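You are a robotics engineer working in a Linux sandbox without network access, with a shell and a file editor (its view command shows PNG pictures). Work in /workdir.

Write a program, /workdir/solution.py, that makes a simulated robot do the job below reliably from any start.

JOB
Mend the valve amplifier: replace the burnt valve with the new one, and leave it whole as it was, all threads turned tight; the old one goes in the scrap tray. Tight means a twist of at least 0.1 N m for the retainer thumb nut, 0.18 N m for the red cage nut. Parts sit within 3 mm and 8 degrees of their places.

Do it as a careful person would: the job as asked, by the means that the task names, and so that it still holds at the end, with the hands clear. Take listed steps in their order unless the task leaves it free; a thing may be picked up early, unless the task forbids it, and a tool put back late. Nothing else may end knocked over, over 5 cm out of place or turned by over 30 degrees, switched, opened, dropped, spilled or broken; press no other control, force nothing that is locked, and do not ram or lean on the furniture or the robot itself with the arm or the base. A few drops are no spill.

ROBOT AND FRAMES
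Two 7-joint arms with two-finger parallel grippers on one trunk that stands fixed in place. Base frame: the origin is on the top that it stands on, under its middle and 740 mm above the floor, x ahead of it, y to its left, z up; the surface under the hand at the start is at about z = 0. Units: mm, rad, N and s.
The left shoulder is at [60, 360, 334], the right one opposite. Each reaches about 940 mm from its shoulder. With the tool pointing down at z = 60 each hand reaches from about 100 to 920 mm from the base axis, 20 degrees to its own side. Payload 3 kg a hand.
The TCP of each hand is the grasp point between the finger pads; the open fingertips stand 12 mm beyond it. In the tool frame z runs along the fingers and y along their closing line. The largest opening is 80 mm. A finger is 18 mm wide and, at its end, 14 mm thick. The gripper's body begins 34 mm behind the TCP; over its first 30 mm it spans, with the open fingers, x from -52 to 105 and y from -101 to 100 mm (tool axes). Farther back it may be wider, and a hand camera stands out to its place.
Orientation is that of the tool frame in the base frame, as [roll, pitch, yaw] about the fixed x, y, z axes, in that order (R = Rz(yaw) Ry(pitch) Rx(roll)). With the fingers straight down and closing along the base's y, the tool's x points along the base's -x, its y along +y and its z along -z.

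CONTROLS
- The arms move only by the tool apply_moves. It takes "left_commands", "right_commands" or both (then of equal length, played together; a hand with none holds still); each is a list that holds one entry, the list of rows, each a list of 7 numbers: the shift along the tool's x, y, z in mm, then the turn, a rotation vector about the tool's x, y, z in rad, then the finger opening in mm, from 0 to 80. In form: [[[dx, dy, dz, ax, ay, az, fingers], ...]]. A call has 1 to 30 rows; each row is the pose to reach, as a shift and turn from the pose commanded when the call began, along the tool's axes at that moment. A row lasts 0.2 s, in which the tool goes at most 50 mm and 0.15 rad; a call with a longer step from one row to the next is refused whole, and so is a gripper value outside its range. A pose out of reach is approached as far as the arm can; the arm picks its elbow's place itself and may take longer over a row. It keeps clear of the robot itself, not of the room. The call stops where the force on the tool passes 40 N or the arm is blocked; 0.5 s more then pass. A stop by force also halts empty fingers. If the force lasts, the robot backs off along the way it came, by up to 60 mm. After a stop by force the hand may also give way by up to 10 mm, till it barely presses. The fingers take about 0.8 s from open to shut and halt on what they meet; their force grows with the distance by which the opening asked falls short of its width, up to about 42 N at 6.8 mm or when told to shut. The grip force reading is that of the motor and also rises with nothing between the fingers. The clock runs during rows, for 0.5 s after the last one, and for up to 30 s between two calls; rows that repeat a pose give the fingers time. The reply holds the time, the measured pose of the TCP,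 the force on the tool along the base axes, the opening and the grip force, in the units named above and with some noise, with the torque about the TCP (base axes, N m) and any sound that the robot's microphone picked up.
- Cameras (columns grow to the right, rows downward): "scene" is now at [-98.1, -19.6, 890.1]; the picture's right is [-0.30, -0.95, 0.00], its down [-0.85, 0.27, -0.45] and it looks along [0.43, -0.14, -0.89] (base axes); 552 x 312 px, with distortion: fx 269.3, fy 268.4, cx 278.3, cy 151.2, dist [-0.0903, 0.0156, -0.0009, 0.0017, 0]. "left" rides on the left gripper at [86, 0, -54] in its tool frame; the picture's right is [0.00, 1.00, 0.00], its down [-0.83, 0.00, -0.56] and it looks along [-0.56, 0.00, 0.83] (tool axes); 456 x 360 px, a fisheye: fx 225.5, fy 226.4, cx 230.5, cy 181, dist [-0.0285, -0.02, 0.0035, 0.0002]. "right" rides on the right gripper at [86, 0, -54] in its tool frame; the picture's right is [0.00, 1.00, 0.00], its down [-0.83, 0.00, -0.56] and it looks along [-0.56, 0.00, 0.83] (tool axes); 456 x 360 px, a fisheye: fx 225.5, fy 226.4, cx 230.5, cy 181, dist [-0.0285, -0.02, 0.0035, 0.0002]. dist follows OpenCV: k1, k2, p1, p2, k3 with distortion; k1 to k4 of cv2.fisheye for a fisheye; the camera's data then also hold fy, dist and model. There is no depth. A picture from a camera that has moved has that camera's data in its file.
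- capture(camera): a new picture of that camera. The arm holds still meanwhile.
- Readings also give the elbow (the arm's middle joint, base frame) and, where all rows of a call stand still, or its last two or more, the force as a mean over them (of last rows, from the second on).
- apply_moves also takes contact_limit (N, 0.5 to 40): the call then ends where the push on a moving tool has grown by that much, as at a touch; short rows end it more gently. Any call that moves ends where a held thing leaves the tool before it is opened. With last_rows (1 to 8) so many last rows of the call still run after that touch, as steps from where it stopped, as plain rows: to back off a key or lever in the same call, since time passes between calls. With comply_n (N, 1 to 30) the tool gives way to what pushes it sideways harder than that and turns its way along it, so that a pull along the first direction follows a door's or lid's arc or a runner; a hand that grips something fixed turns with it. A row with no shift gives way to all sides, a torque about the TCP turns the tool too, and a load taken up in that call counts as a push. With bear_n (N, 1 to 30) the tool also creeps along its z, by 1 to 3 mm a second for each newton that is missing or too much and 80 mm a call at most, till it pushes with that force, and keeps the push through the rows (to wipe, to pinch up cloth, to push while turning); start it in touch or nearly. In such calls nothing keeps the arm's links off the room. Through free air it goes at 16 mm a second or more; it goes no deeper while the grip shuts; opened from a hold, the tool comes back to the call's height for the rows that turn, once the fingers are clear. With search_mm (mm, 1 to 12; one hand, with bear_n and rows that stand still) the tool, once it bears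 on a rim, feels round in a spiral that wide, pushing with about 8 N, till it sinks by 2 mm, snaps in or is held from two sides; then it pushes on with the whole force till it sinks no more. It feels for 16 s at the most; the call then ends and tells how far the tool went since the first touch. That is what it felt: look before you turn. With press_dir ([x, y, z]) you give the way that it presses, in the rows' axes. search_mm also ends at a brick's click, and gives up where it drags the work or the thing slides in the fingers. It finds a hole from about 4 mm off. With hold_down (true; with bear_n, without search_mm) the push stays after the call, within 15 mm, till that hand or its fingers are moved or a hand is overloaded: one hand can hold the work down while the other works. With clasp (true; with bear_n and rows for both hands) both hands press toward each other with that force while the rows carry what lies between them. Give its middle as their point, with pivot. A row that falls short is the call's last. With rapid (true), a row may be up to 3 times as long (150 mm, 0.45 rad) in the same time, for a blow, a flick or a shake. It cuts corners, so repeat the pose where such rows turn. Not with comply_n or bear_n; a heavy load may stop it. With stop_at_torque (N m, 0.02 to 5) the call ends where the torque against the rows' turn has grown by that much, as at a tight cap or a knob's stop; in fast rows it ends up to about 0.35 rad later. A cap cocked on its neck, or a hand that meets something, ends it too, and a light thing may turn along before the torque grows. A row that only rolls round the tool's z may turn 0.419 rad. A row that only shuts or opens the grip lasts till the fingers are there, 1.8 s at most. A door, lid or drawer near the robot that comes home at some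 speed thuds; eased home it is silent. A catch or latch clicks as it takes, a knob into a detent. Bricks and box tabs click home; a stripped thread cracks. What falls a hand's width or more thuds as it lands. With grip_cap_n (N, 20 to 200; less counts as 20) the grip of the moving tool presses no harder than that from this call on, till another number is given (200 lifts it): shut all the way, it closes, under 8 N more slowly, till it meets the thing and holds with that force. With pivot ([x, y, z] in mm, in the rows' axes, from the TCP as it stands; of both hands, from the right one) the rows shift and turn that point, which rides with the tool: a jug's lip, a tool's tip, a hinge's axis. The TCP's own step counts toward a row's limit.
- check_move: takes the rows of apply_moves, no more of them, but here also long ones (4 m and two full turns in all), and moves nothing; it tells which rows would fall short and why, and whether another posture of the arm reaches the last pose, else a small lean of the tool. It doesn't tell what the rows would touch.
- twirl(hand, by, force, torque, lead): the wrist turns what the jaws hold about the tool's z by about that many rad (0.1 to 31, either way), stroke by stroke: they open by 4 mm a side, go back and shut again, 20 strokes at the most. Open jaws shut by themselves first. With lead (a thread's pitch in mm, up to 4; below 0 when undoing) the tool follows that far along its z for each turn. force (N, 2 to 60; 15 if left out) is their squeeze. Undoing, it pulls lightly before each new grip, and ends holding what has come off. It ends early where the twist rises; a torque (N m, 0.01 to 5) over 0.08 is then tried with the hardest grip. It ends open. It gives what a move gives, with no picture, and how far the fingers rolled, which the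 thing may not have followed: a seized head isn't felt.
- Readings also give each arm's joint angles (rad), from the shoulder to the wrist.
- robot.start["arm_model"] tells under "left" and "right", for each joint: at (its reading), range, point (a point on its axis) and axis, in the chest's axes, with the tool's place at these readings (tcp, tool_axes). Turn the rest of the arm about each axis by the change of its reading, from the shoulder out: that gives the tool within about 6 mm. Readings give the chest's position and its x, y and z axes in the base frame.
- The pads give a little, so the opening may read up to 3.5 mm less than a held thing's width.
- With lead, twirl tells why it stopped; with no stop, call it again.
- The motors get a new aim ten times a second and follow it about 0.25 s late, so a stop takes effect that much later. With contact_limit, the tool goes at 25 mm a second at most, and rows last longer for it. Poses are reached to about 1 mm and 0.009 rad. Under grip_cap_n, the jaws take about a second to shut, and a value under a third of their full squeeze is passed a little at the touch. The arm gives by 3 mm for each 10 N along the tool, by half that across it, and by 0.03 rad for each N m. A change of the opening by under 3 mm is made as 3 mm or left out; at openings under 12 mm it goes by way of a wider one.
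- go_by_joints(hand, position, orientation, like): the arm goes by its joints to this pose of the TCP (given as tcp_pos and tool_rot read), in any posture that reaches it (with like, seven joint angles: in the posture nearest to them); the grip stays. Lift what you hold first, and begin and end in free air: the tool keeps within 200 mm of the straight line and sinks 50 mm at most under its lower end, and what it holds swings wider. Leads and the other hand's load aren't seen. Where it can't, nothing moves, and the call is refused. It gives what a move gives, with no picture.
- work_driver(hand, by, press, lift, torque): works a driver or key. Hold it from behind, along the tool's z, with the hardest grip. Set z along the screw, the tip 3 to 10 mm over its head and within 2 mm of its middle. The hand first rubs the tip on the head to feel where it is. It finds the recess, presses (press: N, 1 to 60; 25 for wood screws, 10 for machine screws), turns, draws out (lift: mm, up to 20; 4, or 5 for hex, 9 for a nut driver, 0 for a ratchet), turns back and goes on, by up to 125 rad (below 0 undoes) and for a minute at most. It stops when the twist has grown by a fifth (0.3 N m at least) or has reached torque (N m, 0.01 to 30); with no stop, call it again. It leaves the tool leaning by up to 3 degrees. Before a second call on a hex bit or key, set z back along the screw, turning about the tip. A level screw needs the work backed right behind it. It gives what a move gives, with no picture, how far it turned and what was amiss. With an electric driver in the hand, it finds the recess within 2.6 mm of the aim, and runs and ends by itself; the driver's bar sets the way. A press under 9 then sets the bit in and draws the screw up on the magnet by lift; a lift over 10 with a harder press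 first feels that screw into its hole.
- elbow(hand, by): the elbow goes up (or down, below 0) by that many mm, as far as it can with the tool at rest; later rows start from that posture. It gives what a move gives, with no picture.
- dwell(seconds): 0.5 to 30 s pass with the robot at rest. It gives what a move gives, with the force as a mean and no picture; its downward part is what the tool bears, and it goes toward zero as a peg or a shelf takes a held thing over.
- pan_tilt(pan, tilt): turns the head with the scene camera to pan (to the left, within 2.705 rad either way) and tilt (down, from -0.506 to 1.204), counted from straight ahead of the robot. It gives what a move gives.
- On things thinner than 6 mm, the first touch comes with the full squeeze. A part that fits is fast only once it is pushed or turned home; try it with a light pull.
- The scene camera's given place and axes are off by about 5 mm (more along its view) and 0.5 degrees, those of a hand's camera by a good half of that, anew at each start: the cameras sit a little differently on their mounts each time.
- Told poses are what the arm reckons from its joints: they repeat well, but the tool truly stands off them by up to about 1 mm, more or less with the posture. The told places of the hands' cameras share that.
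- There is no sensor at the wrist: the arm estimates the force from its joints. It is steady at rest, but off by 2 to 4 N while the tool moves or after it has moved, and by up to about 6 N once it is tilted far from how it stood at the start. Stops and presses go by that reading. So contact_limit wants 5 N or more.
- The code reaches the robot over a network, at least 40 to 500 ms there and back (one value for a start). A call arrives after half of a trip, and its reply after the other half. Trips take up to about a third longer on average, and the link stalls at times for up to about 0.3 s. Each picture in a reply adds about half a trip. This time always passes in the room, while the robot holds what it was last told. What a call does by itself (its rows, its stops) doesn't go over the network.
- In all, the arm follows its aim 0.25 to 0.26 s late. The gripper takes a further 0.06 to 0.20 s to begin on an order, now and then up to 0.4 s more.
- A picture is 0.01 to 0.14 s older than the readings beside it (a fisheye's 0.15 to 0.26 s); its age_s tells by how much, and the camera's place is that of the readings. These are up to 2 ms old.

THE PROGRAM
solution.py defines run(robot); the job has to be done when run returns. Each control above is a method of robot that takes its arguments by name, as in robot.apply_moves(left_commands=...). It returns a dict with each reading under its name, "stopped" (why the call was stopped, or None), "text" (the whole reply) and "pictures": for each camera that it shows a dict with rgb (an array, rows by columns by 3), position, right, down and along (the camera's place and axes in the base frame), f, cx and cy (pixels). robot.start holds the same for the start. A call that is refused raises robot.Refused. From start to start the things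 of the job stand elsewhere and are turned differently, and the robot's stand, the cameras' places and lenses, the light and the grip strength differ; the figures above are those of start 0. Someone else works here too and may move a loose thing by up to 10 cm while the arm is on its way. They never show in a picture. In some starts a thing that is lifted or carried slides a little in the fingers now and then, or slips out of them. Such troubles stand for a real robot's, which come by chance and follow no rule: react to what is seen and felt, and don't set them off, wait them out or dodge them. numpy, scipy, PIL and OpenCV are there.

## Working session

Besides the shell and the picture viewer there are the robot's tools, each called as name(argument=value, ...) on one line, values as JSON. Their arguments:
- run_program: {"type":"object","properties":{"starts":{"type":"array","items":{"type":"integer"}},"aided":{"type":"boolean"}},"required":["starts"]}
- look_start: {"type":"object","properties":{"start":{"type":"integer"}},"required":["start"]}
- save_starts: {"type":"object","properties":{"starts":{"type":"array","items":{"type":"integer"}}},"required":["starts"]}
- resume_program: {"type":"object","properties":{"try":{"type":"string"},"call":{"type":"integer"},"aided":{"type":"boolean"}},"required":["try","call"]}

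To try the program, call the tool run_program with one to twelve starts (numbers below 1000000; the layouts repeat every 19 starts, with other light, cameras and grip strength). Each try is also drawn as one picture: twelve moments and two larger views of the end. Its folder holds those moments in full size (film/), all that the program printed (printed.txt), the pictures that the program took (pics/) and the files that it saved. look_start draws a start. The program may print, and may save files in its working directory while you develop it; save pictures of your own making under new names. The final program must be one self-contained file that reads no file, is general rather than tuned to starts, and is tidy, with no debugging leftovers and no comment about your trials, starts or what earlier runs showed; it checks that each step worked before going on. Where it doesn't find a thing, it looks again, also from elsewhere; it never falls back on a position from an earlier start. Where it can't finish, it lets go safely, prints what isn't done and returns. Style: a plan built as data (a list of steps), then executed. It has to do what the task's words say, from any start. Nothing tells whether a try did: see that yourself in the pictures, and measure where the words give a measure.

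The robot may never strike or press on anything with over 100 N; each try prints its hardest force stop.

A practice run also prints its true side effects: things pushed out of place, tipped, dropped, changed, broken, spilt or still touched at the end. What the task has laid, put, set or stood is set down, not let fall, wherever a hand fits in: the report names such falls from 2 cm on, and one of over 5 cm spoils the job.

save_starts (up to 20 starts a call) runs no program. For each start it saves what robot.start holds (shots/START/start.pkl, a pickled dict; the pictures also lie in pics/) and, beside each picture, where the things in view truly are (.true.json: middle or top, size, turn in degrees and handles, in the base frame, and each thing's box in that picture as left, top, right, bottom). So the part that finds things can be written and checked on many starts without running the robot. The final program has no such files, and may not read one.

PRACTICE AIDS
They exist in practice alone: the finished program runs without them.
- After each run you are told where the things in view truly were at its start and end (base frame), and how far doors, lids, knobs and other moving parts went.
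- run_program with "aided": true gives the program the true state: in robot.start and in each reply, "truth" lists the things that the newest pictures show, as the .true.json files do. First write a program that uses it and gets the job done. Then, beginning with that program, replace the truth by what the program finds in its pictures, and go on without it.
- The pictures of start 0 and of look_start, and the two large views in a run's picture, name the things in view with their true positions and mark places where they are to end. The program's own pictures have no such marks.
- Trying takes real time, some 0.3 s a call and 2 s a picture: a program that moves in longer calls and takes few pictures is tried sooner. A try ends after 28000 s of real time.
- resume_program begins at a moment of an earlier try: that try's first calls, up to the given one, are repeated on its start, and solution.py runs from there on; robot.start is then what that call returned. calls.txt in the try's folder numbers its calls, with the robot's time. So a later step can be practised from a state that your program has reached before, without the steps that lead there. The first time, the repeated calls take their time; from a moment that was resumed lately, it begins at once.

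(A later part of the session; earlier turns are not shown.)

run_program(starts=[0,1,2,3,4,5], aided=true)

```text
start 0: the program crashed; ended at 1006 s after 517 calls; force stops 7, the hardest at 48 N; side effects: none; picture: runs/011_start0/film.png
truly, at the start (base frame, mm): valve cage middle [304.0, -88.0, 107.0], turned -90.0 degrees; new valve middle [383.0, -320.0, 15.0], turned -158.0 degrees; red cage nut middle [304.0, -88.0, 170.0], turned -90.0 degrees; burnt valve middle [304.0, -153.0, 96.0], turned -90.0 degrees; scrap top [283.0, 161.0, 4.0], turned -114.0 degrees; leaflet middle [599.0, -154.0, 133.0], turned -87.0 degrees; valve amplifier middle [349.0, -90.0, 87.0], turned -90.0 degrees; red bar magnet middle [421.0, -433.0, 13.0], turned -90.0 degrees; valve holding block middle [316.0, -295.0, 11.0], turned -90.0 degrees; brass base plate middle [348.0, -485.0, 31.0], turned -90.0 degrees
truly, at the end (base frame, mm): valve retainer middle [304.0, -153.0, 139.0], turned -90.0 degrees; valve cage middle [574.0, 548.0, 27.0], turned 0.0 degrees; new valve middle [383.0, -320.0, 15.0], turned -158.0 degrees; retainer thumb nut middle [304.0, -122.0, 142.0], turned -46.0 degrees; retainer thumb nut middle [304.0, -184.0, 142.0], turned -75.0 degrees; red cage nut middle [304.0, -88.0, 170.0], turned 61.0 degrees; burnt valve middle [304.0, -153.0, 97.0], turned -90.0 degrees; scrap top [283.0, 161.0, 4.0], turned -114.0 degrees; valve amplifier middle [348.0, -90.0, 87.0], turned -90.0 degrees; valve amplifier tone knob middle [253.0, -85.0, 32.0], turned to 0.0 degrees (shut 0.0, open 300.0); valve amplifier volume knob middle [253.0, -28.0, 32.0], turned to 0.0 degrees (shut 0.0, open 300.0); valve holding block middle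 [316.0, -295.0, 11.0], turned -90.0 degrees; leaflet middle [599.0, -154.0, 133.0], turned -87.0 degrees; scrap tray middle [283.0, 161.0, 15.0], turned -114.0 degrees; brass base plate middle [348.0, -485.0, 31.0], turned -90.0 degrees; red bar magnet middle [421.0, -433.0, 13.0], turned -90.0 degrees
truly, parts that move: valve amplifier tone knob turns from 0 (shut) to 300 (open) degrees: 0 at the start, 0 to 0 on the way, 0 at the end; valve amplifier volume knob turns from 0 (shut) to 300 (open) degrees: 0 at the start, 0 to 0 on the way, 0 at the end
, 4.8] Tz 0.12 w 27.3 27.6  
   TRUE [('red cage nut', [304, -88, 176], -8, 0), ('red bar magnet', [421, -433, 13], -90, 0)]
first t 924.0 l [303.7, -88.2, 180.5] d [-0.3, -0.2, 0.9] yaw -247.4 F [0.5, 3.5, 3.6] Tz 0.14 w 26.9 27.7  
pulltest t 925.0 l [303.7, -88.2, 180.5] d [-0.3, -0.2, -3.3] yaw -247.4 F [2.2, -1.4, -7.3] Tz 0.14 w 26.9 27.8  
red run 4.67 t 962.7 l [303.5, -87.6, 176.3] d [-0.5, 0.4, -0.6] yaw -247.4 F [-1.0, 3.6, 2.1] Tz -0.01 w 27.3 27.8  
   TRUE [('red cage nut', [304, -88, 171], 112, 0), ('red bar magnet', [421, -433, 13], -90, 0)]
grip t 976.6 l [303.6, -87.5, 175.4] d [-0.4, 0.5, -0.1] yaw 32.6 F [-3.0, 7.5, 1.6] Tz 0.13 w 26.9 23.8  
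red tight 5.44 t 983.2 l [303.4, -87.6, 175.0] d [-0.6, 0.4, -0.5] yaw -247.4 F [-3.9, 2.9, 0.8] Tz 0.07 w 26.9 24.1  
grip t 991.9 l [303.7, -87.6, 175.2] d [-0.3, 0.4, -0.3] yaw 32.6 F [-1.5, 6.4, 2.6] Tz 0.03 w 25.5 23.0  
red tight 5.76 t 996.6 l [303.7, -87.7, 175.0] d [0.0, 0.0, 0.0] yaw -79.8 F [-1.6, 0.8, 1.3] Tz 0.07 w 25.5 22.7 stopped in row 12 (left hand): the torque grew by the amount asked; the commanded pose is now the measured one 
   TRUE [('red cage nut', [304, -88, 170], 78, 0), ('red bar magnet', [421, -433, 13], -90, 0)]
more t 998.3 l [303.6, -87.7, 175.0] d [-0.1, 0.0, 0.0] yaw -85.5 F [1.3, 1.2, -0.1] Tz 0.02 w 25.5 22.9  
more t 999.6 l [303.6, -87.7, 175.0] d [-0.1, 0.0, 0.0] yaw -91.2 F [0.7, 1.4, 0.1] Tz 0.01 w 25.5 23.2  
more t 1000.8 l [303.6, -87.7, 174.9] d [-0.1, 0.0, -0.1] yaw -97.0 F [1.6, 2.8, 2.4] Tz 0.03 w 25.5 23.3  
   TRUE [('red cage nut', [304, -88, 170], 61, 0), ('red bar magnet', [421, -433, 13], -90, 0)]
open t 1002.7 l [303.7, -87.7, 174.9] d [0.0, 0.0, -0.1] yaw -97.0 F [1.5, 3.2, 3.0] Tz 0.06 w 37.4 0.1  
Traceback (most recent call last):
  File "solution.py", line 348, in run
    L.go(N+[0,0,260]); snap(L,'end'); tell('valve','nut'); print('real',_time.time()-_T0)
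                                      ~~~~^^^^^^^^^^^^^^^
  File "solution.py", line 213, in tell
    print('   TRUE',[(k.replace('retainer thumb ',''),[int(c) for c in t['centre']],int(t['yaw']),t['tilt']) for k,t in TRUTH.items() if any(n in k for n in names)])
                                                                                        ~^^^^^^^
KeyError: 'yaw'

start 1: the program crashed; ended at 899 s after 486 calls; force stops 0; side effects: none; picture: runs/011_start1/film.png
truly, at the start (base frame, mm): valve cage middle [254.0, 112.0, 107.0], turned -90.0 degrees; new valve middle [226.0, -117.0, 15.0], turned 110.0 degrees; red cage nut middle [254.0, 112.0, 170.0], turned -90.0 degrees; burnt valve middle [254.0, 47.0, 96.0], turned -90.0 degrees; scrap top [265.0, 389.0, 4.0], turned -87.0 degrees; leaflet middle [517.0, 113.0, 133.0], turned -94.0 degrees; scrap tray middle [265.0, 389.0, 15.0], turned -87.0 degrees
truly, at the end (base frame, mm): valve cage middle [253.0, 113.0, 107.0], turned -90.0 degrees; new valve middle [226.0, -117.0, 15.0], turned 110.0 degrees; red cage nut middle [253.0, 113.0, 170.0], turned -112.0 degrees; burnt valve middle [253.0, 48.0, 96.0], turned -86.0 degrees; scrap top [265.0, 389.0, 4.0], turned -87.0 degrees; valve amplifier middle [298.0, 111.0, 87.0], turned -90.0 degrees; valve amplifier tone knob middle [202.0, 116.0, 32.0], turned to 0.0 degrees (shut 0.0, open 300.0); valve amplifier volume knob middle [203.0, 173.0, 32.0], turned to 0.0 degrees (shut 0.0, open 300.0); leaflet middle [517.0, 113.0, 133.0], turned -94.0 degrees; valve holding block middle [214.0, -70.0, 11.0], turned -68.0 degrees; leaflet middle [570.0, -510.0, 133.0], turned -90.0 degrees; scrap tray middle [265.0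, 389.0, 15.0], turned -87.0 degrees; blue bar magnet middle [371.0, -337.0, 13.0], turned -90.0 degrees; brass base plate middle [298.0, -285.0, 31.0], turned -90.0 degrees; red bar magnet middle [371.0, -233.0, 13.0], turned -90.0 degrees; cover board middle [281.0, -285.0, 8.0], turned -90.0 degrees
truly, parts that move: valve amplifier tone knob turns from 0 (shut) to 300 (open) degrees: 0 at the start, 0 to 0 on the way, 0 at the end; valve amplifier volume knob turns from 0 (shut) to 300 (open) degrees: 0 at the start, 0 to 0 on the way, 0 at the end
 25.5 27.9  
pulltest t 795.9 l [253.5, 112.0, 181.4] d [-0.5, 0.0, -2.3] yaw -238.0 F [-4.4, -4.2, -2.4] Tz 0.2 w 25.5 28.3  
red run 4.67 t 834.8 l [252.7, 113.4, 176.0] d [-1.3, 1.4, -0.8] yaw -238.0 F [-7.8, 5.9, 0.3] Tz 0.07 w 25.5 24.4  
   TRUE [('red cage nut', [253, 113, 171], 99, 0), ('red bar magnet', [371, -233, 13], -90, 0)]
grip t 845.7 l [253.3, 112.7, 175.2] d [-0.7, 0.7, -0.3] yaw 42.0 F [-6.9, 2.8, 3.0] Tz 0.21 w 27.0 21.3  
red tight 5.44 t 851.4 l [252.4, 113.5, 174.8] d [-1.6, 1.5, -0.7] yaw -238.0 F [-6.8, 5.2, 1.7] Tz 0.15 w 25.5 25.7  
grip t 866.7 l [253.6, 113.0, 174.9] d [-0.7, 1.2, -0.5] yaw 42.0 F [-6.1, 2.4, 1.4] Tz 0.07 w 27.0 26.3  
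red tight 6.22 t 874.8 l [252.5, 113.7, 174.7] d [-1.8, 1.9, -0.7] yaw -238.0 F [-7.8, 6.5, 1.1] Tz 0.14 w 25.5 25.5  
grip t 889.7 l [253.3, 112.6, 175.3] d [-0.8, 0.8, -0.3] yaw 42.0 F [-1.6, 2.3, 0.1] Tz 0.22 w 27.0 21.5  
red tight 6.29 t 891.1 l [253.1, 112.5, 175.2] d [0.0, 0.0, 0.0] yaw 16.5 F [-1.7, -0.5, 0.7] Tz 0.23 w 25.8 21.5 stopped in row 4 (left hand): the torque grew by the amount asked; the commanded pose is now the measured one 
   TRUE [('red cage nut', [253, 113, 170], -96, 0), ('red bar magnet', [371, -233, 13], -90, 0)]
more t 892.8 l [253.1, 112.5, 175.2] d [0.0, 0.0, 0.0] yaw 10.8 F [-0.4, -1.8, 2.4] Tz 0.32 w 25.5 26.4  
more t 893.9 l [253.1, 112.5, 175.2] d [0.0, 0.0, 0.0] yaw 5.1 F [-2.2, -0.8, 0.8] Tz 0.45 w 25.5 25.9  
more t 895.0 l [253.1, 112.5, 175.2] d [0.0, 0.0, 0.0] yaw -0.7 F [-0.5, -2.0, 0.7] Tz 0.24 w 25.5 26.1  
   TRUE [('red cage nut', [253, 113, 170], -111, 0), ('red bar magnet', [371, -233, 13], -90, 0)]
open t 896.4 l [253.1, 112.5, 175.1] d [0.0, 0.0, -0.1] yaw -0.7 F [-0.5, -0.3, 1.1] Tz 0.08 w 37.6 0.0  
Traceback (most recent call last):
  File "solution.py", line 348, in run
    L.go(N+[0,0,260]); snap(L,'end'); tell('valve','nut'); print('real',_time.time()-_T0)
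                                      ~~~~^^^^^^^^^^^^^^^
  File "solution.py", line 213, in tell
    print('   TRUE',[(k.replace('retainer thumb ',''),[int(c) for c in t['centre']],int(t['yaw']),t['tilt']) for k,t in TRUTH.items() if any(n in k for n in names)])
                                                                                        ~^^^^^^^
KeyError: 'yaw'

start 2: the program crashed; ended at 926 s after 532 calls; force stops 2, the hardest at 40 N; side effects: none; picture: runs/011_start2/film.png
truly, at the start (base frame, mm): valve cage middle [304.0, 12.0, 107.0], turned -90.0 degrees; new valve middle [345.0, -251.0, 15.0], turned -83.0 degrees; red cage nut middle [304.0, 12.0, 170.0], turned -90.0 degrees; burnt valve middle [304.0, -53.0, 96.0], turned -90.0 degrees; scrap top [317.0, 248.0, 4.0], turned -89.0 degrees; leaflet middle [618.0, 119.0, 133.0], turned -91.0 degrees; red bar magnet middle [421.0, -333.0, 13.0], turned -90.0 degrees; valve amplifier middle [349.0, 10.0, 87.0], turned -90.0 degrees; scrap tray middle [317.0, 248.0, 15.0], turned -89.0 degrees; valve holding block middle [316.0, -195.0, 11.0], turned -90.0 degrees; brass base plate middle [348.0, -385.0, 31.0], turned -90.0 degrees; blue bar magnet middle [421.0, -437.0, 13.0], turned -90.0 degrees; cover board middle [331.0, -385.0, 8.0], turned -90.0 degrees
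truly, at the end (base frame, mm): valve cage middle [303.0, 12.0, 107.0], turned -90.0 degrees; new valve middle [345.0, -251.0, 15.0], turned -83.0 degrees; retainer thumb nut middle [555.0, 443.0, 7.0], turned 159.0 degrees; red cage nut middle [303.0, 12.0, 170.0], turned -42.0 degrees; burnt valve middle [303.0, -53.0, 97.0], turned -81.0 degrees; scrap top [317.0, 248.0, 4.0], turned -89.0 degrees; valve amplifier middle [348.0, 10.0, 87.0], turned -90.0 degrees; valve amplifier tone knob middle [252.0, 16.0, 32.0], turned to 0.0 degrees (shut 0.0, open 300.0); valve amplifier volume knob middle [253.0, 73.0, 32.0], turned to 0.0 degrees (shut 0.0, open 300.0); valve holding block middle [316.0, -195.0, 11.0], turned -90.0 degrees; scrap tray middle [317.0, 248.0, 15.0], turned -89.0 degrees; leaflet middle [625.0, 123.0, 133.0], turned -93.0 degrees; blue bar magnet middle [421.0, -437.0, 13.0], turned -90.0 degrees; brass base plate middle [348.0, -385.0, 31.0], turned -90.0 degrees; red bar magnet middle [421.0, -333.0, 13.0], turned -90.0 degrees; cover board middle [331.0, -385.0, 8.0], turned -90.0 degrees
truly, parts that move: valve amplifier tone knob turns from 0 (shut) to 300 (open) degrees: 0 at the start, 0 to 0 on the way, 0 at the end; valve amplifier volume knob turns from 0 (shut) to 300 (open) degrees: 0 at the start, 0 to 0 on the way, 0 at the end
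0 F [-1.4, 3.8, 3.1] Tz -0.08 w 27.2 27.7  
   TRUE [('red cage nut', [303, 12, 176], -10, 0), ('red bar magnet', [421, -333, 13], -90, 0)]
first t 842.1 l [303.0, 12.5, 180.9] d [-1.0, 0.5, 1.0] yaw -241.0 F [-2.6, 1.7, 4.2] Tz 0.11 w 27.2 27.3  
pulltest t 843.0 l [303.0, 12.5, 180.9] d [-1.0, 0.5, -3.2] yaw -241.0 F [0.1, -1.4, -6.7] Tz 0.12 w 27.2 27.0  
red run 4.67 t 881.2 l [302.8, 13.3, 176.7] d [-1.2, 1.3, -0.5] yaw -241.0 F [-2.4, 5.1, -2.1] Tz 0.0 w 27.0 26.3  
   TRUE [('red cage nut', [303, 12, 171], 112, 0), ('red bar magnet', [421, -333, 13], -90, 0)]
grip t 895.8 l [303.7, 12.8, 174.9] d [-0.3, 0.8, -0.6] yaw 39.0 F [-3.2, 5.6, 0.2] Tz 0.04 w 26.0 23.2  
red tight 5.44 t 902.7 l [302.8, 13.3, 174.2] d [-1.2, 1.3, -1.3] yaw -241.0 F [-4.2, 5.4, 0.3] Tz 0.09 w 25.5 21.7  
grip t 912.8 l [303.3, 12.9, 175.1] d [-0.7, 0.9, -0.4] yaw 39.0 F [-3.0, 6.1, 3.3] Tz 0.04 w 26.8 23.3  
red tight 6.06 t 919.3 l [302.0, 12.8, 174.4] d [0.0, 0.0, 0.0] yaw -183.4 F [-0.2, 1.3, 0.3] Tz 0.1 w 25.5 22.5 stopped in row 22 (left hand): the torque grew by the amount asked; the commanded pose is now the measured one 
   TRUE [('red cage nut', [303, 12, 170], -26, 0), ('red bar magnet', [421, -333, 13], -90, 0)]
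more t 920.6 l [302.0, 12.9, 174.4] d [0.0, 0.1, 0.0] yaw -189.1 F [-0.6, 3.3, 1.8] Tz 0.22 w 25.5 22.7  
more t 921.6 l [302.0, 13.0, 174.4] d [0.0, 0.2, 0.0] yaw -194.8 F [-0.7, 3.0, 0.0] Tz 0.27 w 25.5 22.7  
more t 922.7 l [302.1, 13.1, 174.4] d [0.1, 0.3, 0.0] yaw -200.6 F [0.6, -1.7, 1.0] Tz 0.35 w 25.5 22.8  
   TRUE [('red cage nut', [303, 12, 170], -42, 0), ('red bar magnet', [421, -333, 13], -90, 0)]
open t 924.0 l [302.0, 13.1, 174.4] d [0.0, 0.3, 0.0] yaw -200.6 F [-0.2, 0.2, 0.8] Tz 0.1 w 37.5 0.0  
Traceback (most recent call last):
  File "solution.py", line 348, in run
    L.go(N+[0,0,260]); snap(L,'end'); tell('valve','nut'); print('real',_time.time()-_T0)
                                      ~~~~^^^^^^^^^^^^^^^
  File "solution.py", line 213, in tell
    print('   TRUE',[(k.replace('retainer thumb ',''),[int(c) for c in t['centre']],int(t['yaw']),t['tilt']) for k,t in TRUTH.items() if any(n in k for n in names)])
                                                                                        ~^^^^^^^
KeyError: 'yaw'

start 3: the program crashed; ended at 934 s after 482 calls; force stops 7, the hardest at 46 N; side effects: none; picture: runs/011_start3/film.png
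truly, at the start (base frame, mm): valve cage middle [304.0, -88.0, 107.0], turned -90.0 degrees; new valve middle [205.0, -142.0, 15.0], turned -129.0 degrees; red cage nut middle [304.0, -88.0, 170.0], turned -90.0 degrees; scrap top [354.0, 178.0, 4.0], turned -90.0 degrees; leaflet middle [586.0, -97.0, 133.0], turned -99.0 degrees; red bar magnet middle [421.0, -433.0, 13.0], turned -90.0 degrees; valve holding block middle [316.0, -295.0, 11.0], turned -90.0 degrees; brass base plate middle [348.0, -485.0, 31.0], turned -90.0 degrees; blue bar magnet middle [421.0, -537.0, 13.0], turned -90.0 degrees; cover board middle [331.0, -485.0, 8.0], turned -90.0 degrees; pickup cover middle [248.0, -485.0, 25.0], turned -90.0 degrees; valve amplifier middle [349.0, -90.0, 87.0], turned -90.0 degrees
truly, at the end (base frame, mm): valve retainer middle [303.0, -153.0, 139.0], turned -91.0 degrees; valve cage middle [572.0, 474.0, 55.0], turned 0.0 degrees; new valve middle [205.0, -142.0, 15.0], turned -129.0 degrees; retainer thumb nut middle [303.0, -122.0, 143.0], turned -17.0 degrees; retainer thumb nut middle [303.0, -184.0, 143.0], turned 175.0 degrees; red cage nut middle [303.0, -88.0, 170.0], turned 152.0 degrees; burnt valve middle [303.0, -153.0, 97.0], turned -79.0 degrees; scrap top [354.0, 178.0, 4.0], turned -90.0 degrees; valve amplifier middle [348.0, -90.0, 87.0], turned -90.0 degrees; valve amplifier tone knob middle [253.0, -84.0, 32.0], turned to 0.0 degrees (shut 0.0, open 300.0); valve amplifier volume knob middle [253.0, -27.0, 32.0], turned to 0.0 degrees (shut 0.0, open 300.0); valve holding block middle [316.0, -295.0, 11.0], turned -90.0 degrees; leaflet middle [586.0, -97.0, 133.0], turned -99.0 degrees; scrap tray middle [354.0, 178.0,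 15.0], turned -90.0 degrees; brass base plate middle [348.0, -485.0, 31.0], turned -90.0 degrees; red bar magnet middle [421.0, -433.0, 13.0], turned -90.0 degrees
truly, parts that move: valve amplifier tone knob turns from 0 (shut) to 300 (open) degrees: 0 at the start, 0 to 0 on the way, 0 at the end; valve amplifier volume knob turns from 0 (shut) to 300 (open) degrees: 0 at the start, 0 to 0 on the way, 0 at the end
05 w 27.2 26.2  
   TRUE [('red cage nut', [303, -88, 176], -18, 0), ('red bar magnet', [421, -433, 13], -90, 0)]
first t 844.1 l [303.4, -88.4, 181.3] d [-0.6, -0.4, 1.4] yaw -247.4 F [-3.0, 1.6, 6.3] Tz 0.09 w 27.2 26.9  
pulltest t 845.1 l [303.4, -88.3, 181.3] d [-0.6, -0.3, -2.8] yaw -247.4 F [-0.3, -4.2, -6.6] Tz 0.08 w 27.2 26.7  
red run 4.67 t 883.8 l [303.1, -87.0, 175.8] d [-0.9, 1.0, -1.4] yaw -247.4 F [-3.2, 3.0, -1.2] Tz -0.19 w 27.2 24.2  
   TRUE [('red cage nut', [303, -88, 171], 104, 0), ('red bar magnet', [421, -433, 13], -90, 0)]
grip t 900.6 l [303.6, -87.7, 175.3] d [-0.1, 0.2, -0.5] yaw 32.6 F [0.8, 1.2, -0.4] Tz 0.07 w 25.8 22.7  
red tight 5.44 t 906.4 l [303.2, -87.6, 174.7] d [-0.5, 0.3, -1.1] yaw -247.4 F [-3.9, 4.0, -0.3] Tz -0.09 w 25.8 21.6  
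grip t 922.9 l [304.3, -87.1, 175.7] d [-0.1, 0.4, -0.0] yaw 32.6 F [-1.3, 0.7, 0.1] Tz -0.15 w 26.5 22.7  
red tight 5.50 t 924.3 l [304.3, -87.5, 175.6] d [0.0, 0.0, 0.0] yaw 13.2 F [0.0, 0.3, -0.5] Tz -0.21 w 26.5 22.2 stopped in row 3 (left hand): the torque grew by the amount asked; the commanded pose is now the measured one 
   TRUE [('red cage nut', [303, -88, 170], 164, 0), ('red bar magnet', [421, -433, 13], -90, 0)]
more t 926.0 l [304.4, -87.6, 175.6] d [0.1, -0.1, 0.0] yaw 7.5 F [1.0, -0.8, -0.6] Tz -0.28 w 26.2 21.5  
more t 927.2 l [304.4, -87.7, 175.6] d [0.1, -0.2, 0.0] yaw 1.8 F [0.9, -1.1, -0.1] Tz -0.29 w 26.2 21.8  
more t 928.9 l [304.1, -87.8, 175.5] d [-0.2, -0.3, -0.1] yaw -4.0 F [-0.6, 1.3, -0.4] Tz -0.3 w 25.8 24.1  
   TRUE [('red cage nut', [303, -88, 170], 151, 0), ('red bar magnet', [421, -433, 13], -90, 0)]
open t 930.7 l [304.1, -87.9, 175.4] d [-0.2, -0.4, -0.2] yaw -4.0 F [0.2, 0.5, -0.9] Tz -0.24 w 37.7 0.1  
Traceback (most recent call last):
  File "solution.py", line 348, in run
    L.go(N+[0,0,260]); snap(L,'end'); tell('valve','nut'); print('real',_time.time()-_T0)
                                      ~~~~^^^^^^^^^^^^^^^
  File "solution.py", line 213, in tell
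    print('   TRUE',[(k.replace('retainer thumb ',''),[int(c) for c in t['centre']],int(t['yaw']),t['tilt']) for k,t in TRUTH.items() if any(n in k for n in names)])
                                                                                        ~^^^^^^^
KeyError: 'yaw'

start 4: the program crashed; ended at 804 s after 453 calls; force stops 1, the hardest at 40 N; side effects: none; picture: runs/011_start4/film.png
truly, at the start (base frame, mm): valve cage middle [304.0, -38.0, 107.0], turned -90.0 degrees; new valve middle [212.0, -113.0, 15.0], turned -80.0 degrees; red cage nut middle [304.0, -38.0, 170.0], turned -90.0 degrees; burnt valve middle [304.0, -103.0, 96.0], turned -90.0 degrees; scrap top [359.0, 206.0, 4.0], turned -100.0 degrees; leaflet middle [590.0, 3.0, 133.0], turned -87.0 degrees; red bar magnet middle [421.0, -383.0, 13.0], turned -90.0 degrees; leaflet middle [620.0, -660.0, 133.0], turned -90.0 degrees; blue bar magnet middle [421.0, -487.0, 13.0], turned -90.0 degrees; brass base plate middle [348.0, -435.0, 31.0], turned -90.0 degrees
truly, at the end (base frame, mm): valve cage middle [304.0, -39.0, 107.0], turned -90.0 degrees; new valve middle [212.0, -113.0, 15.0], turned -80.0 degrees; red cage nut middle [304.0, -38.0, 171.0], turned 62.0 degrees; burnt valve middle [304.0, -103.0, 96.0], turned -96.0 degrees; scrap top [359.0, 206.0, 4.0], turned -100.0 degrees; valve amplifier middle [348.0, -40.0, 87.0], turned -90.0 degrees; valve amplifier tone knob middle [253.0, -35.0, 32.0], turned to 0.0 degrees (shut 0.0, open 300.0); valve amplifier volume knob middle [253.0, 22.0, 32.0], turned to 0.0 degrees (shut 0.0, open 300.0); valve holding block middle [316.0, -245.0, 11.0], turned -90.0 degrees; leaflet middle [606.0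, -3.0, 133.0], turned -91.0 degrees; scrap tray middle [359.0, 206.0, 15.0], turned -100.0 degrees; brass base plate middle [348.0, -435.0, 31.0], turned -90.0 degrees; blue bar magnet middle [421.0, -487.0, 13.0], turned -90.0 degrees; red bar magnet middle [421.0, -383.0, 13.0], turned -90.0 degrees; cover board middle [331.0, -435.0, 8.0], turned -90.0 degrees; pickup cover middle [248.0, -435.0, 25.0], turned -90.0 degrees
truly, parts that move: valve amplifier tone knob turns from 0 (shut) to 300 (open) degrees: 0 at the start, 0 to 0 on the way, 0 at the end; valve amplifier volume knob turns from 0 (shut) to 300 (open) degrees: 0 at the start, 0 to 0 on the way, 0 at the end
] d [0.0, 0.0, 0.0] yaw 35.6 F [-0.3, -0.3, 1.3] Tz -0.31 w 26.5 26.0 stopped in row 3 (left hand): it sank and bears again, or is held from two sides; the commanded pose is now the measured one {'the left tool went since the first touch': [-0.9, 1.8, -6.0]}
   TRUE [('red cage nut', [304, -38, 176], -24, 0), ('red bar magnet', [421, -383, 13], -90, 0)]
first t 745.9 l [304.1, -38.2, 180.7] d [0.1, -0.2, 1.0] yaw -244.5 F [0.4, 2.3, 3.2] Tz -0.02 w 25.9 27.2  
pulltest t 746.7 l [304.0, -38.0, 180.8] d [0.0, 0.0, -3.1] yaw -244.5 F [2.8, -1.5, -7.7] Tz -0.02 w 25.8 26.4  
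red run 4.67 t 785.1 l [303.9, -37.6, 177.4] d [-0.1, 0.5, 0.3] yaw -244.5 F [0.1, 0.5, -0.1] Tz -0.07 w 26.7 26.1  
   TRUE [('red cage nut', [304, -38, 171], 106, 0), ('red bar magnet', [421, -383, 13], -90, 0)]
grip t 795.9 l [304.0, -38.0, 175.3] d [0.0, 0.0, -0.2] yaw 35.5 F [-0.1, -0.5, -0.7] Tz -0.35 w 25.8 22.7  
red tight 4.74 t 797.3 l [303.9, -37.9, 175.2] d [0.0, 0.0, 0.0] yaw 10.0 F [-0.7, 1.2, 0.3] Tz -0.29 w 25.8 22.1 stopped in row 4 (left hand): the torque grew by the amount asked; the commanded pose is now the measured one 
   TRUE [('red cage nut', [304, -38, 171], 79, 0), ('red bar magnet', [421, -383, 13], -90, 0)]
more t 798.5 l [303.9, -37.9, 175.2] d [0.0, 0.0, 0.0] yaw 4.3 F [0.1, 1.2, 3.3] Tz -0.17 w 25.8 22.4  
more t 799.5 l [303.9, -37.9, 175.2] d [0.0, 0.0, 0.0] yaw -1.5 F [0.1, 0.3, 1.3] Tz -0.14 w 25.8 22.4  
more t 800.5 l [303.9, -37.9, 175.1] d [0.0, 0.0, -0.1] yaw -7.2 F [-0.5, -0.9, 0.4] Tz -0.12 w 25.8 22.4  
   TRUE [('red cage nut', [304, -38, 171], 62, 0), ('red bar magnet', [421, -383, 13], -90, 0)]
open t 801.7 l [303.9, -37.9, 175.1] d [0.0, 0.0, -0.1] yaw -7.2 F [-0.6, 0.6, 0.2] Tz -0.12 w 37.7 0.1  
Traceback (most recent call last):
  File "solution.py", line 348, in run
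    L.go(N+[0,0,260]); snap(L,'end'); tell('valve','nut'); print('real',_time.time()-_T0)
                                      ~~~~^^^^^^^^^^^^^^^
  File "solution.py", line 213, in tell
    print('   TRUE',[(k.replace('retainer thumb ',''),[int(c) for c in t['centre']],int(t['yaw']),t['tilt']) for k,t in TRUTH.items() if any(n in k for n in names)])
                                                                                        ~^^^^^^^
KeyError: 'yaw'

start 5: the program crashed; ended at 1065 s after 511 calls; force stops 2, the hardest at 42 N; side effects: none; picture: runs/011_start5/film.png
truly, at the start (base frame, mm): valve cage middle [254.0, 12.0, 107.0], turned -90.0 degrees; new valve middle [230.0, -249.0, 15.0], turned 90.0 degrees; red cage nut middle [254.0, 12.0, 170.0], turned -90.0 degrees; burnt valve middle [254.0, -53.0, 96.0], turned -90.0 degrees; scrap top [309.0, 267.0, 4.0], turned -55.0 degrees; leaflet middle [515.0, -13.0, 133.0], turned -90.0 degrees; valve amplifier middle [299.0, 10.0, 87.0], turned -90.0 degrees; scrap tray middle [309.0, 267.0, 15.0], turned -55.0 degrees
truly, at the end (base frame, mm): valve cage middle [254.0, 12.0, 107.0], turned -90.0 degrees; new valve middle [230.0, -249.0, 15.0], turned 90.0 degrees; red cage nut middle [253.0, 13.0, 170.0], turned -47.0 degrees; burnt valve middle [253.0, -52.0, 96.0], turned -100.0 degrees; scrap top [309.0, 267.0, 4.0], turned -55.0 degrees; valve amplifier middle [298.0, 10.0, 87.0], turned -90.0 degrees; valve amplifier tone knob middle [203.0, 16.0, 32.0], turned to 0.0 degrees (shut 0.0, open 300.0); valve amplifier volume knob middle [203.0, 73.0, 32.0], turned to 0.0 degrees (shut 0.0, open 300.0); leaflet middle [515.0, -13.0, 133.0], turned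 -90.0 degrees; valve holding block middle [266.0, -195.0, 11.0], turned -90.0 degrees; scrap tray middle [309.0, 267.0, 15.0], turned -55.0 degrees; blue bar magnet middle [371.0, -437.0, 13.0], turned -90.0 degrees; leaflet middle [570.0, -610.0, 133.0], turned -90.0 degrees; brass base plate middle [298.0, -385.0, 31.0], turned -90.0 degrees; red bar magnet middle [371.0, -333.0, 13.0], turned -90.0 degrees; cover board middle [281.0, -385.0, 8.0], turned -90.0 degrees
truly, parts that move: valve amplifier tone knob turns from 0 (shut) to 300 (open) degrees: 0 at the start, 0 to 0 on the way, 0 at the end; valve amplifier volume knob turns from 0 (shut) to 300 (open) degrees: 0 at the start, 0 to 0 on the way, 0 at the end
t touch': [-2.4, 2.7, -6.1]}
   TRUE [('red cage nut', [253, 13, 176], -9, 0), ('red bar magnet', [371, -333, 13], -90, 0)]
first t 969.2 l [253.9, 12.1, 180.0] d [-0.1, 0.1, 0.2] yaw -246.9 F [0.7, 0.2, 0.4] Tz 0.02 w 27.4 28.6  
pulltest t 970.3 l [253.9, 12.1, 180.0] d [-0.1, 0.1, -4.0] yaw -246.9 F [2.9, -3.3, -10.1] Tz 0.02 w 27.4 28.3  
red run 4.67 t 1009.1 l [253.7, 12.3, 177.5] d [-0.3, 0.3, 0.4] yaw -246.9 F [2.0, -0.7, -0.6] Tz -0.05 w 27.2 27.4  
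   TRUE [('red cage nut', [253, 13, 171], 113, 0), ('red bar magnet', [371, -333, 13], -90, 0)]
grip t 1027.3 l [253.5, 11.9, 175.5] d [-0.2, 0.1, -0.1] yaw 33.1 F [-0.4, -0.5, -0.1] Tz 0.09 w 27.0 24.1  
red tight 5.44 t 1033.2 l [253.8, 11.7, 174.6] d [0.1, -0.1, -1.0] yaw -246.9 F [0.0, -5.5, 0.0] Tz 0.02 w 26.9 24.0  
grip t 1050.5 l [254.0, 12.1, 175.5] d [-0.2, 0.3, 0.1] yaw 33.1 F [-0.5, 0.4, 1.9] Tz 0.02 w 25.7 24.3  
red tight 6.06 t 1055.6 l [254.0, 12.0, 175.0] d [0.0, 0.0, 0.0] yaw -188.6 F [1.1, -2.2, 0.8] Tz 0.05 w 25.7 24.6 stopped in row 22 (left hand): the torque grew by the amount asked; the commanded pose is now the measured one 
   TRUE [('red cage nut', [253, 13, 170], -31, 0), ('red bar magnet', [371, -333, 13], -90, 0)]
more t 1057.6 l [254.0, 12.0, 175.0] d [0.0, 0.0, 0.0] yaw -194.3 F [2.7, -2.6, 1.3] Tz 0.16 w 25.7 24.2  
more t 1058.9 l [254.0, 12.0, 175.0] d [0.0, 0.0, 0.0] yaw -200.1 F [-1.3, -1.3, 0.9] Tz 0.24 w 25.7 23.7  
more t 1060.2 l [254.0, 12.0, 175.0] d [0.0, 0.0, 0.0] yaw -205.8 F [-0.9, -1.0, 0.6] Tz 0.38 w 25.7 24.5  
   TRUE [('red cage nut', [253, 13, 170], -47, 0), ('red bar magnet', [371, -333, 13], -90, 0)]
open t 1062.2 l [253.9, 12.0, 174.7] d [-0.1, 0.0, -0.3] yaw -205.8 F [0.1, 0.3, 0.7] Tz 0.13 w 37.6 0.1  
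Traceback (most recent call last):
  File "solution.py", line 348, in run
    L.go(N+[0,0,260]); snap(L,'end'); tell('valve','nut'); print('real',_time.time()-_T0)
                                      ~~~~^^^^^^^^^^^^^^^
  File "solution.py", line 213, in tell
    print('   TRUE',[(k.replace('retainer thumb ',''),[int(c) for c in t['centre']],int(t['yaw']),t['tilt']) for k,t in TRUTH.items() if any(n in k for n in names)])
                                                                                        ~^^^^^^^
KeyError: 'yaw'
```

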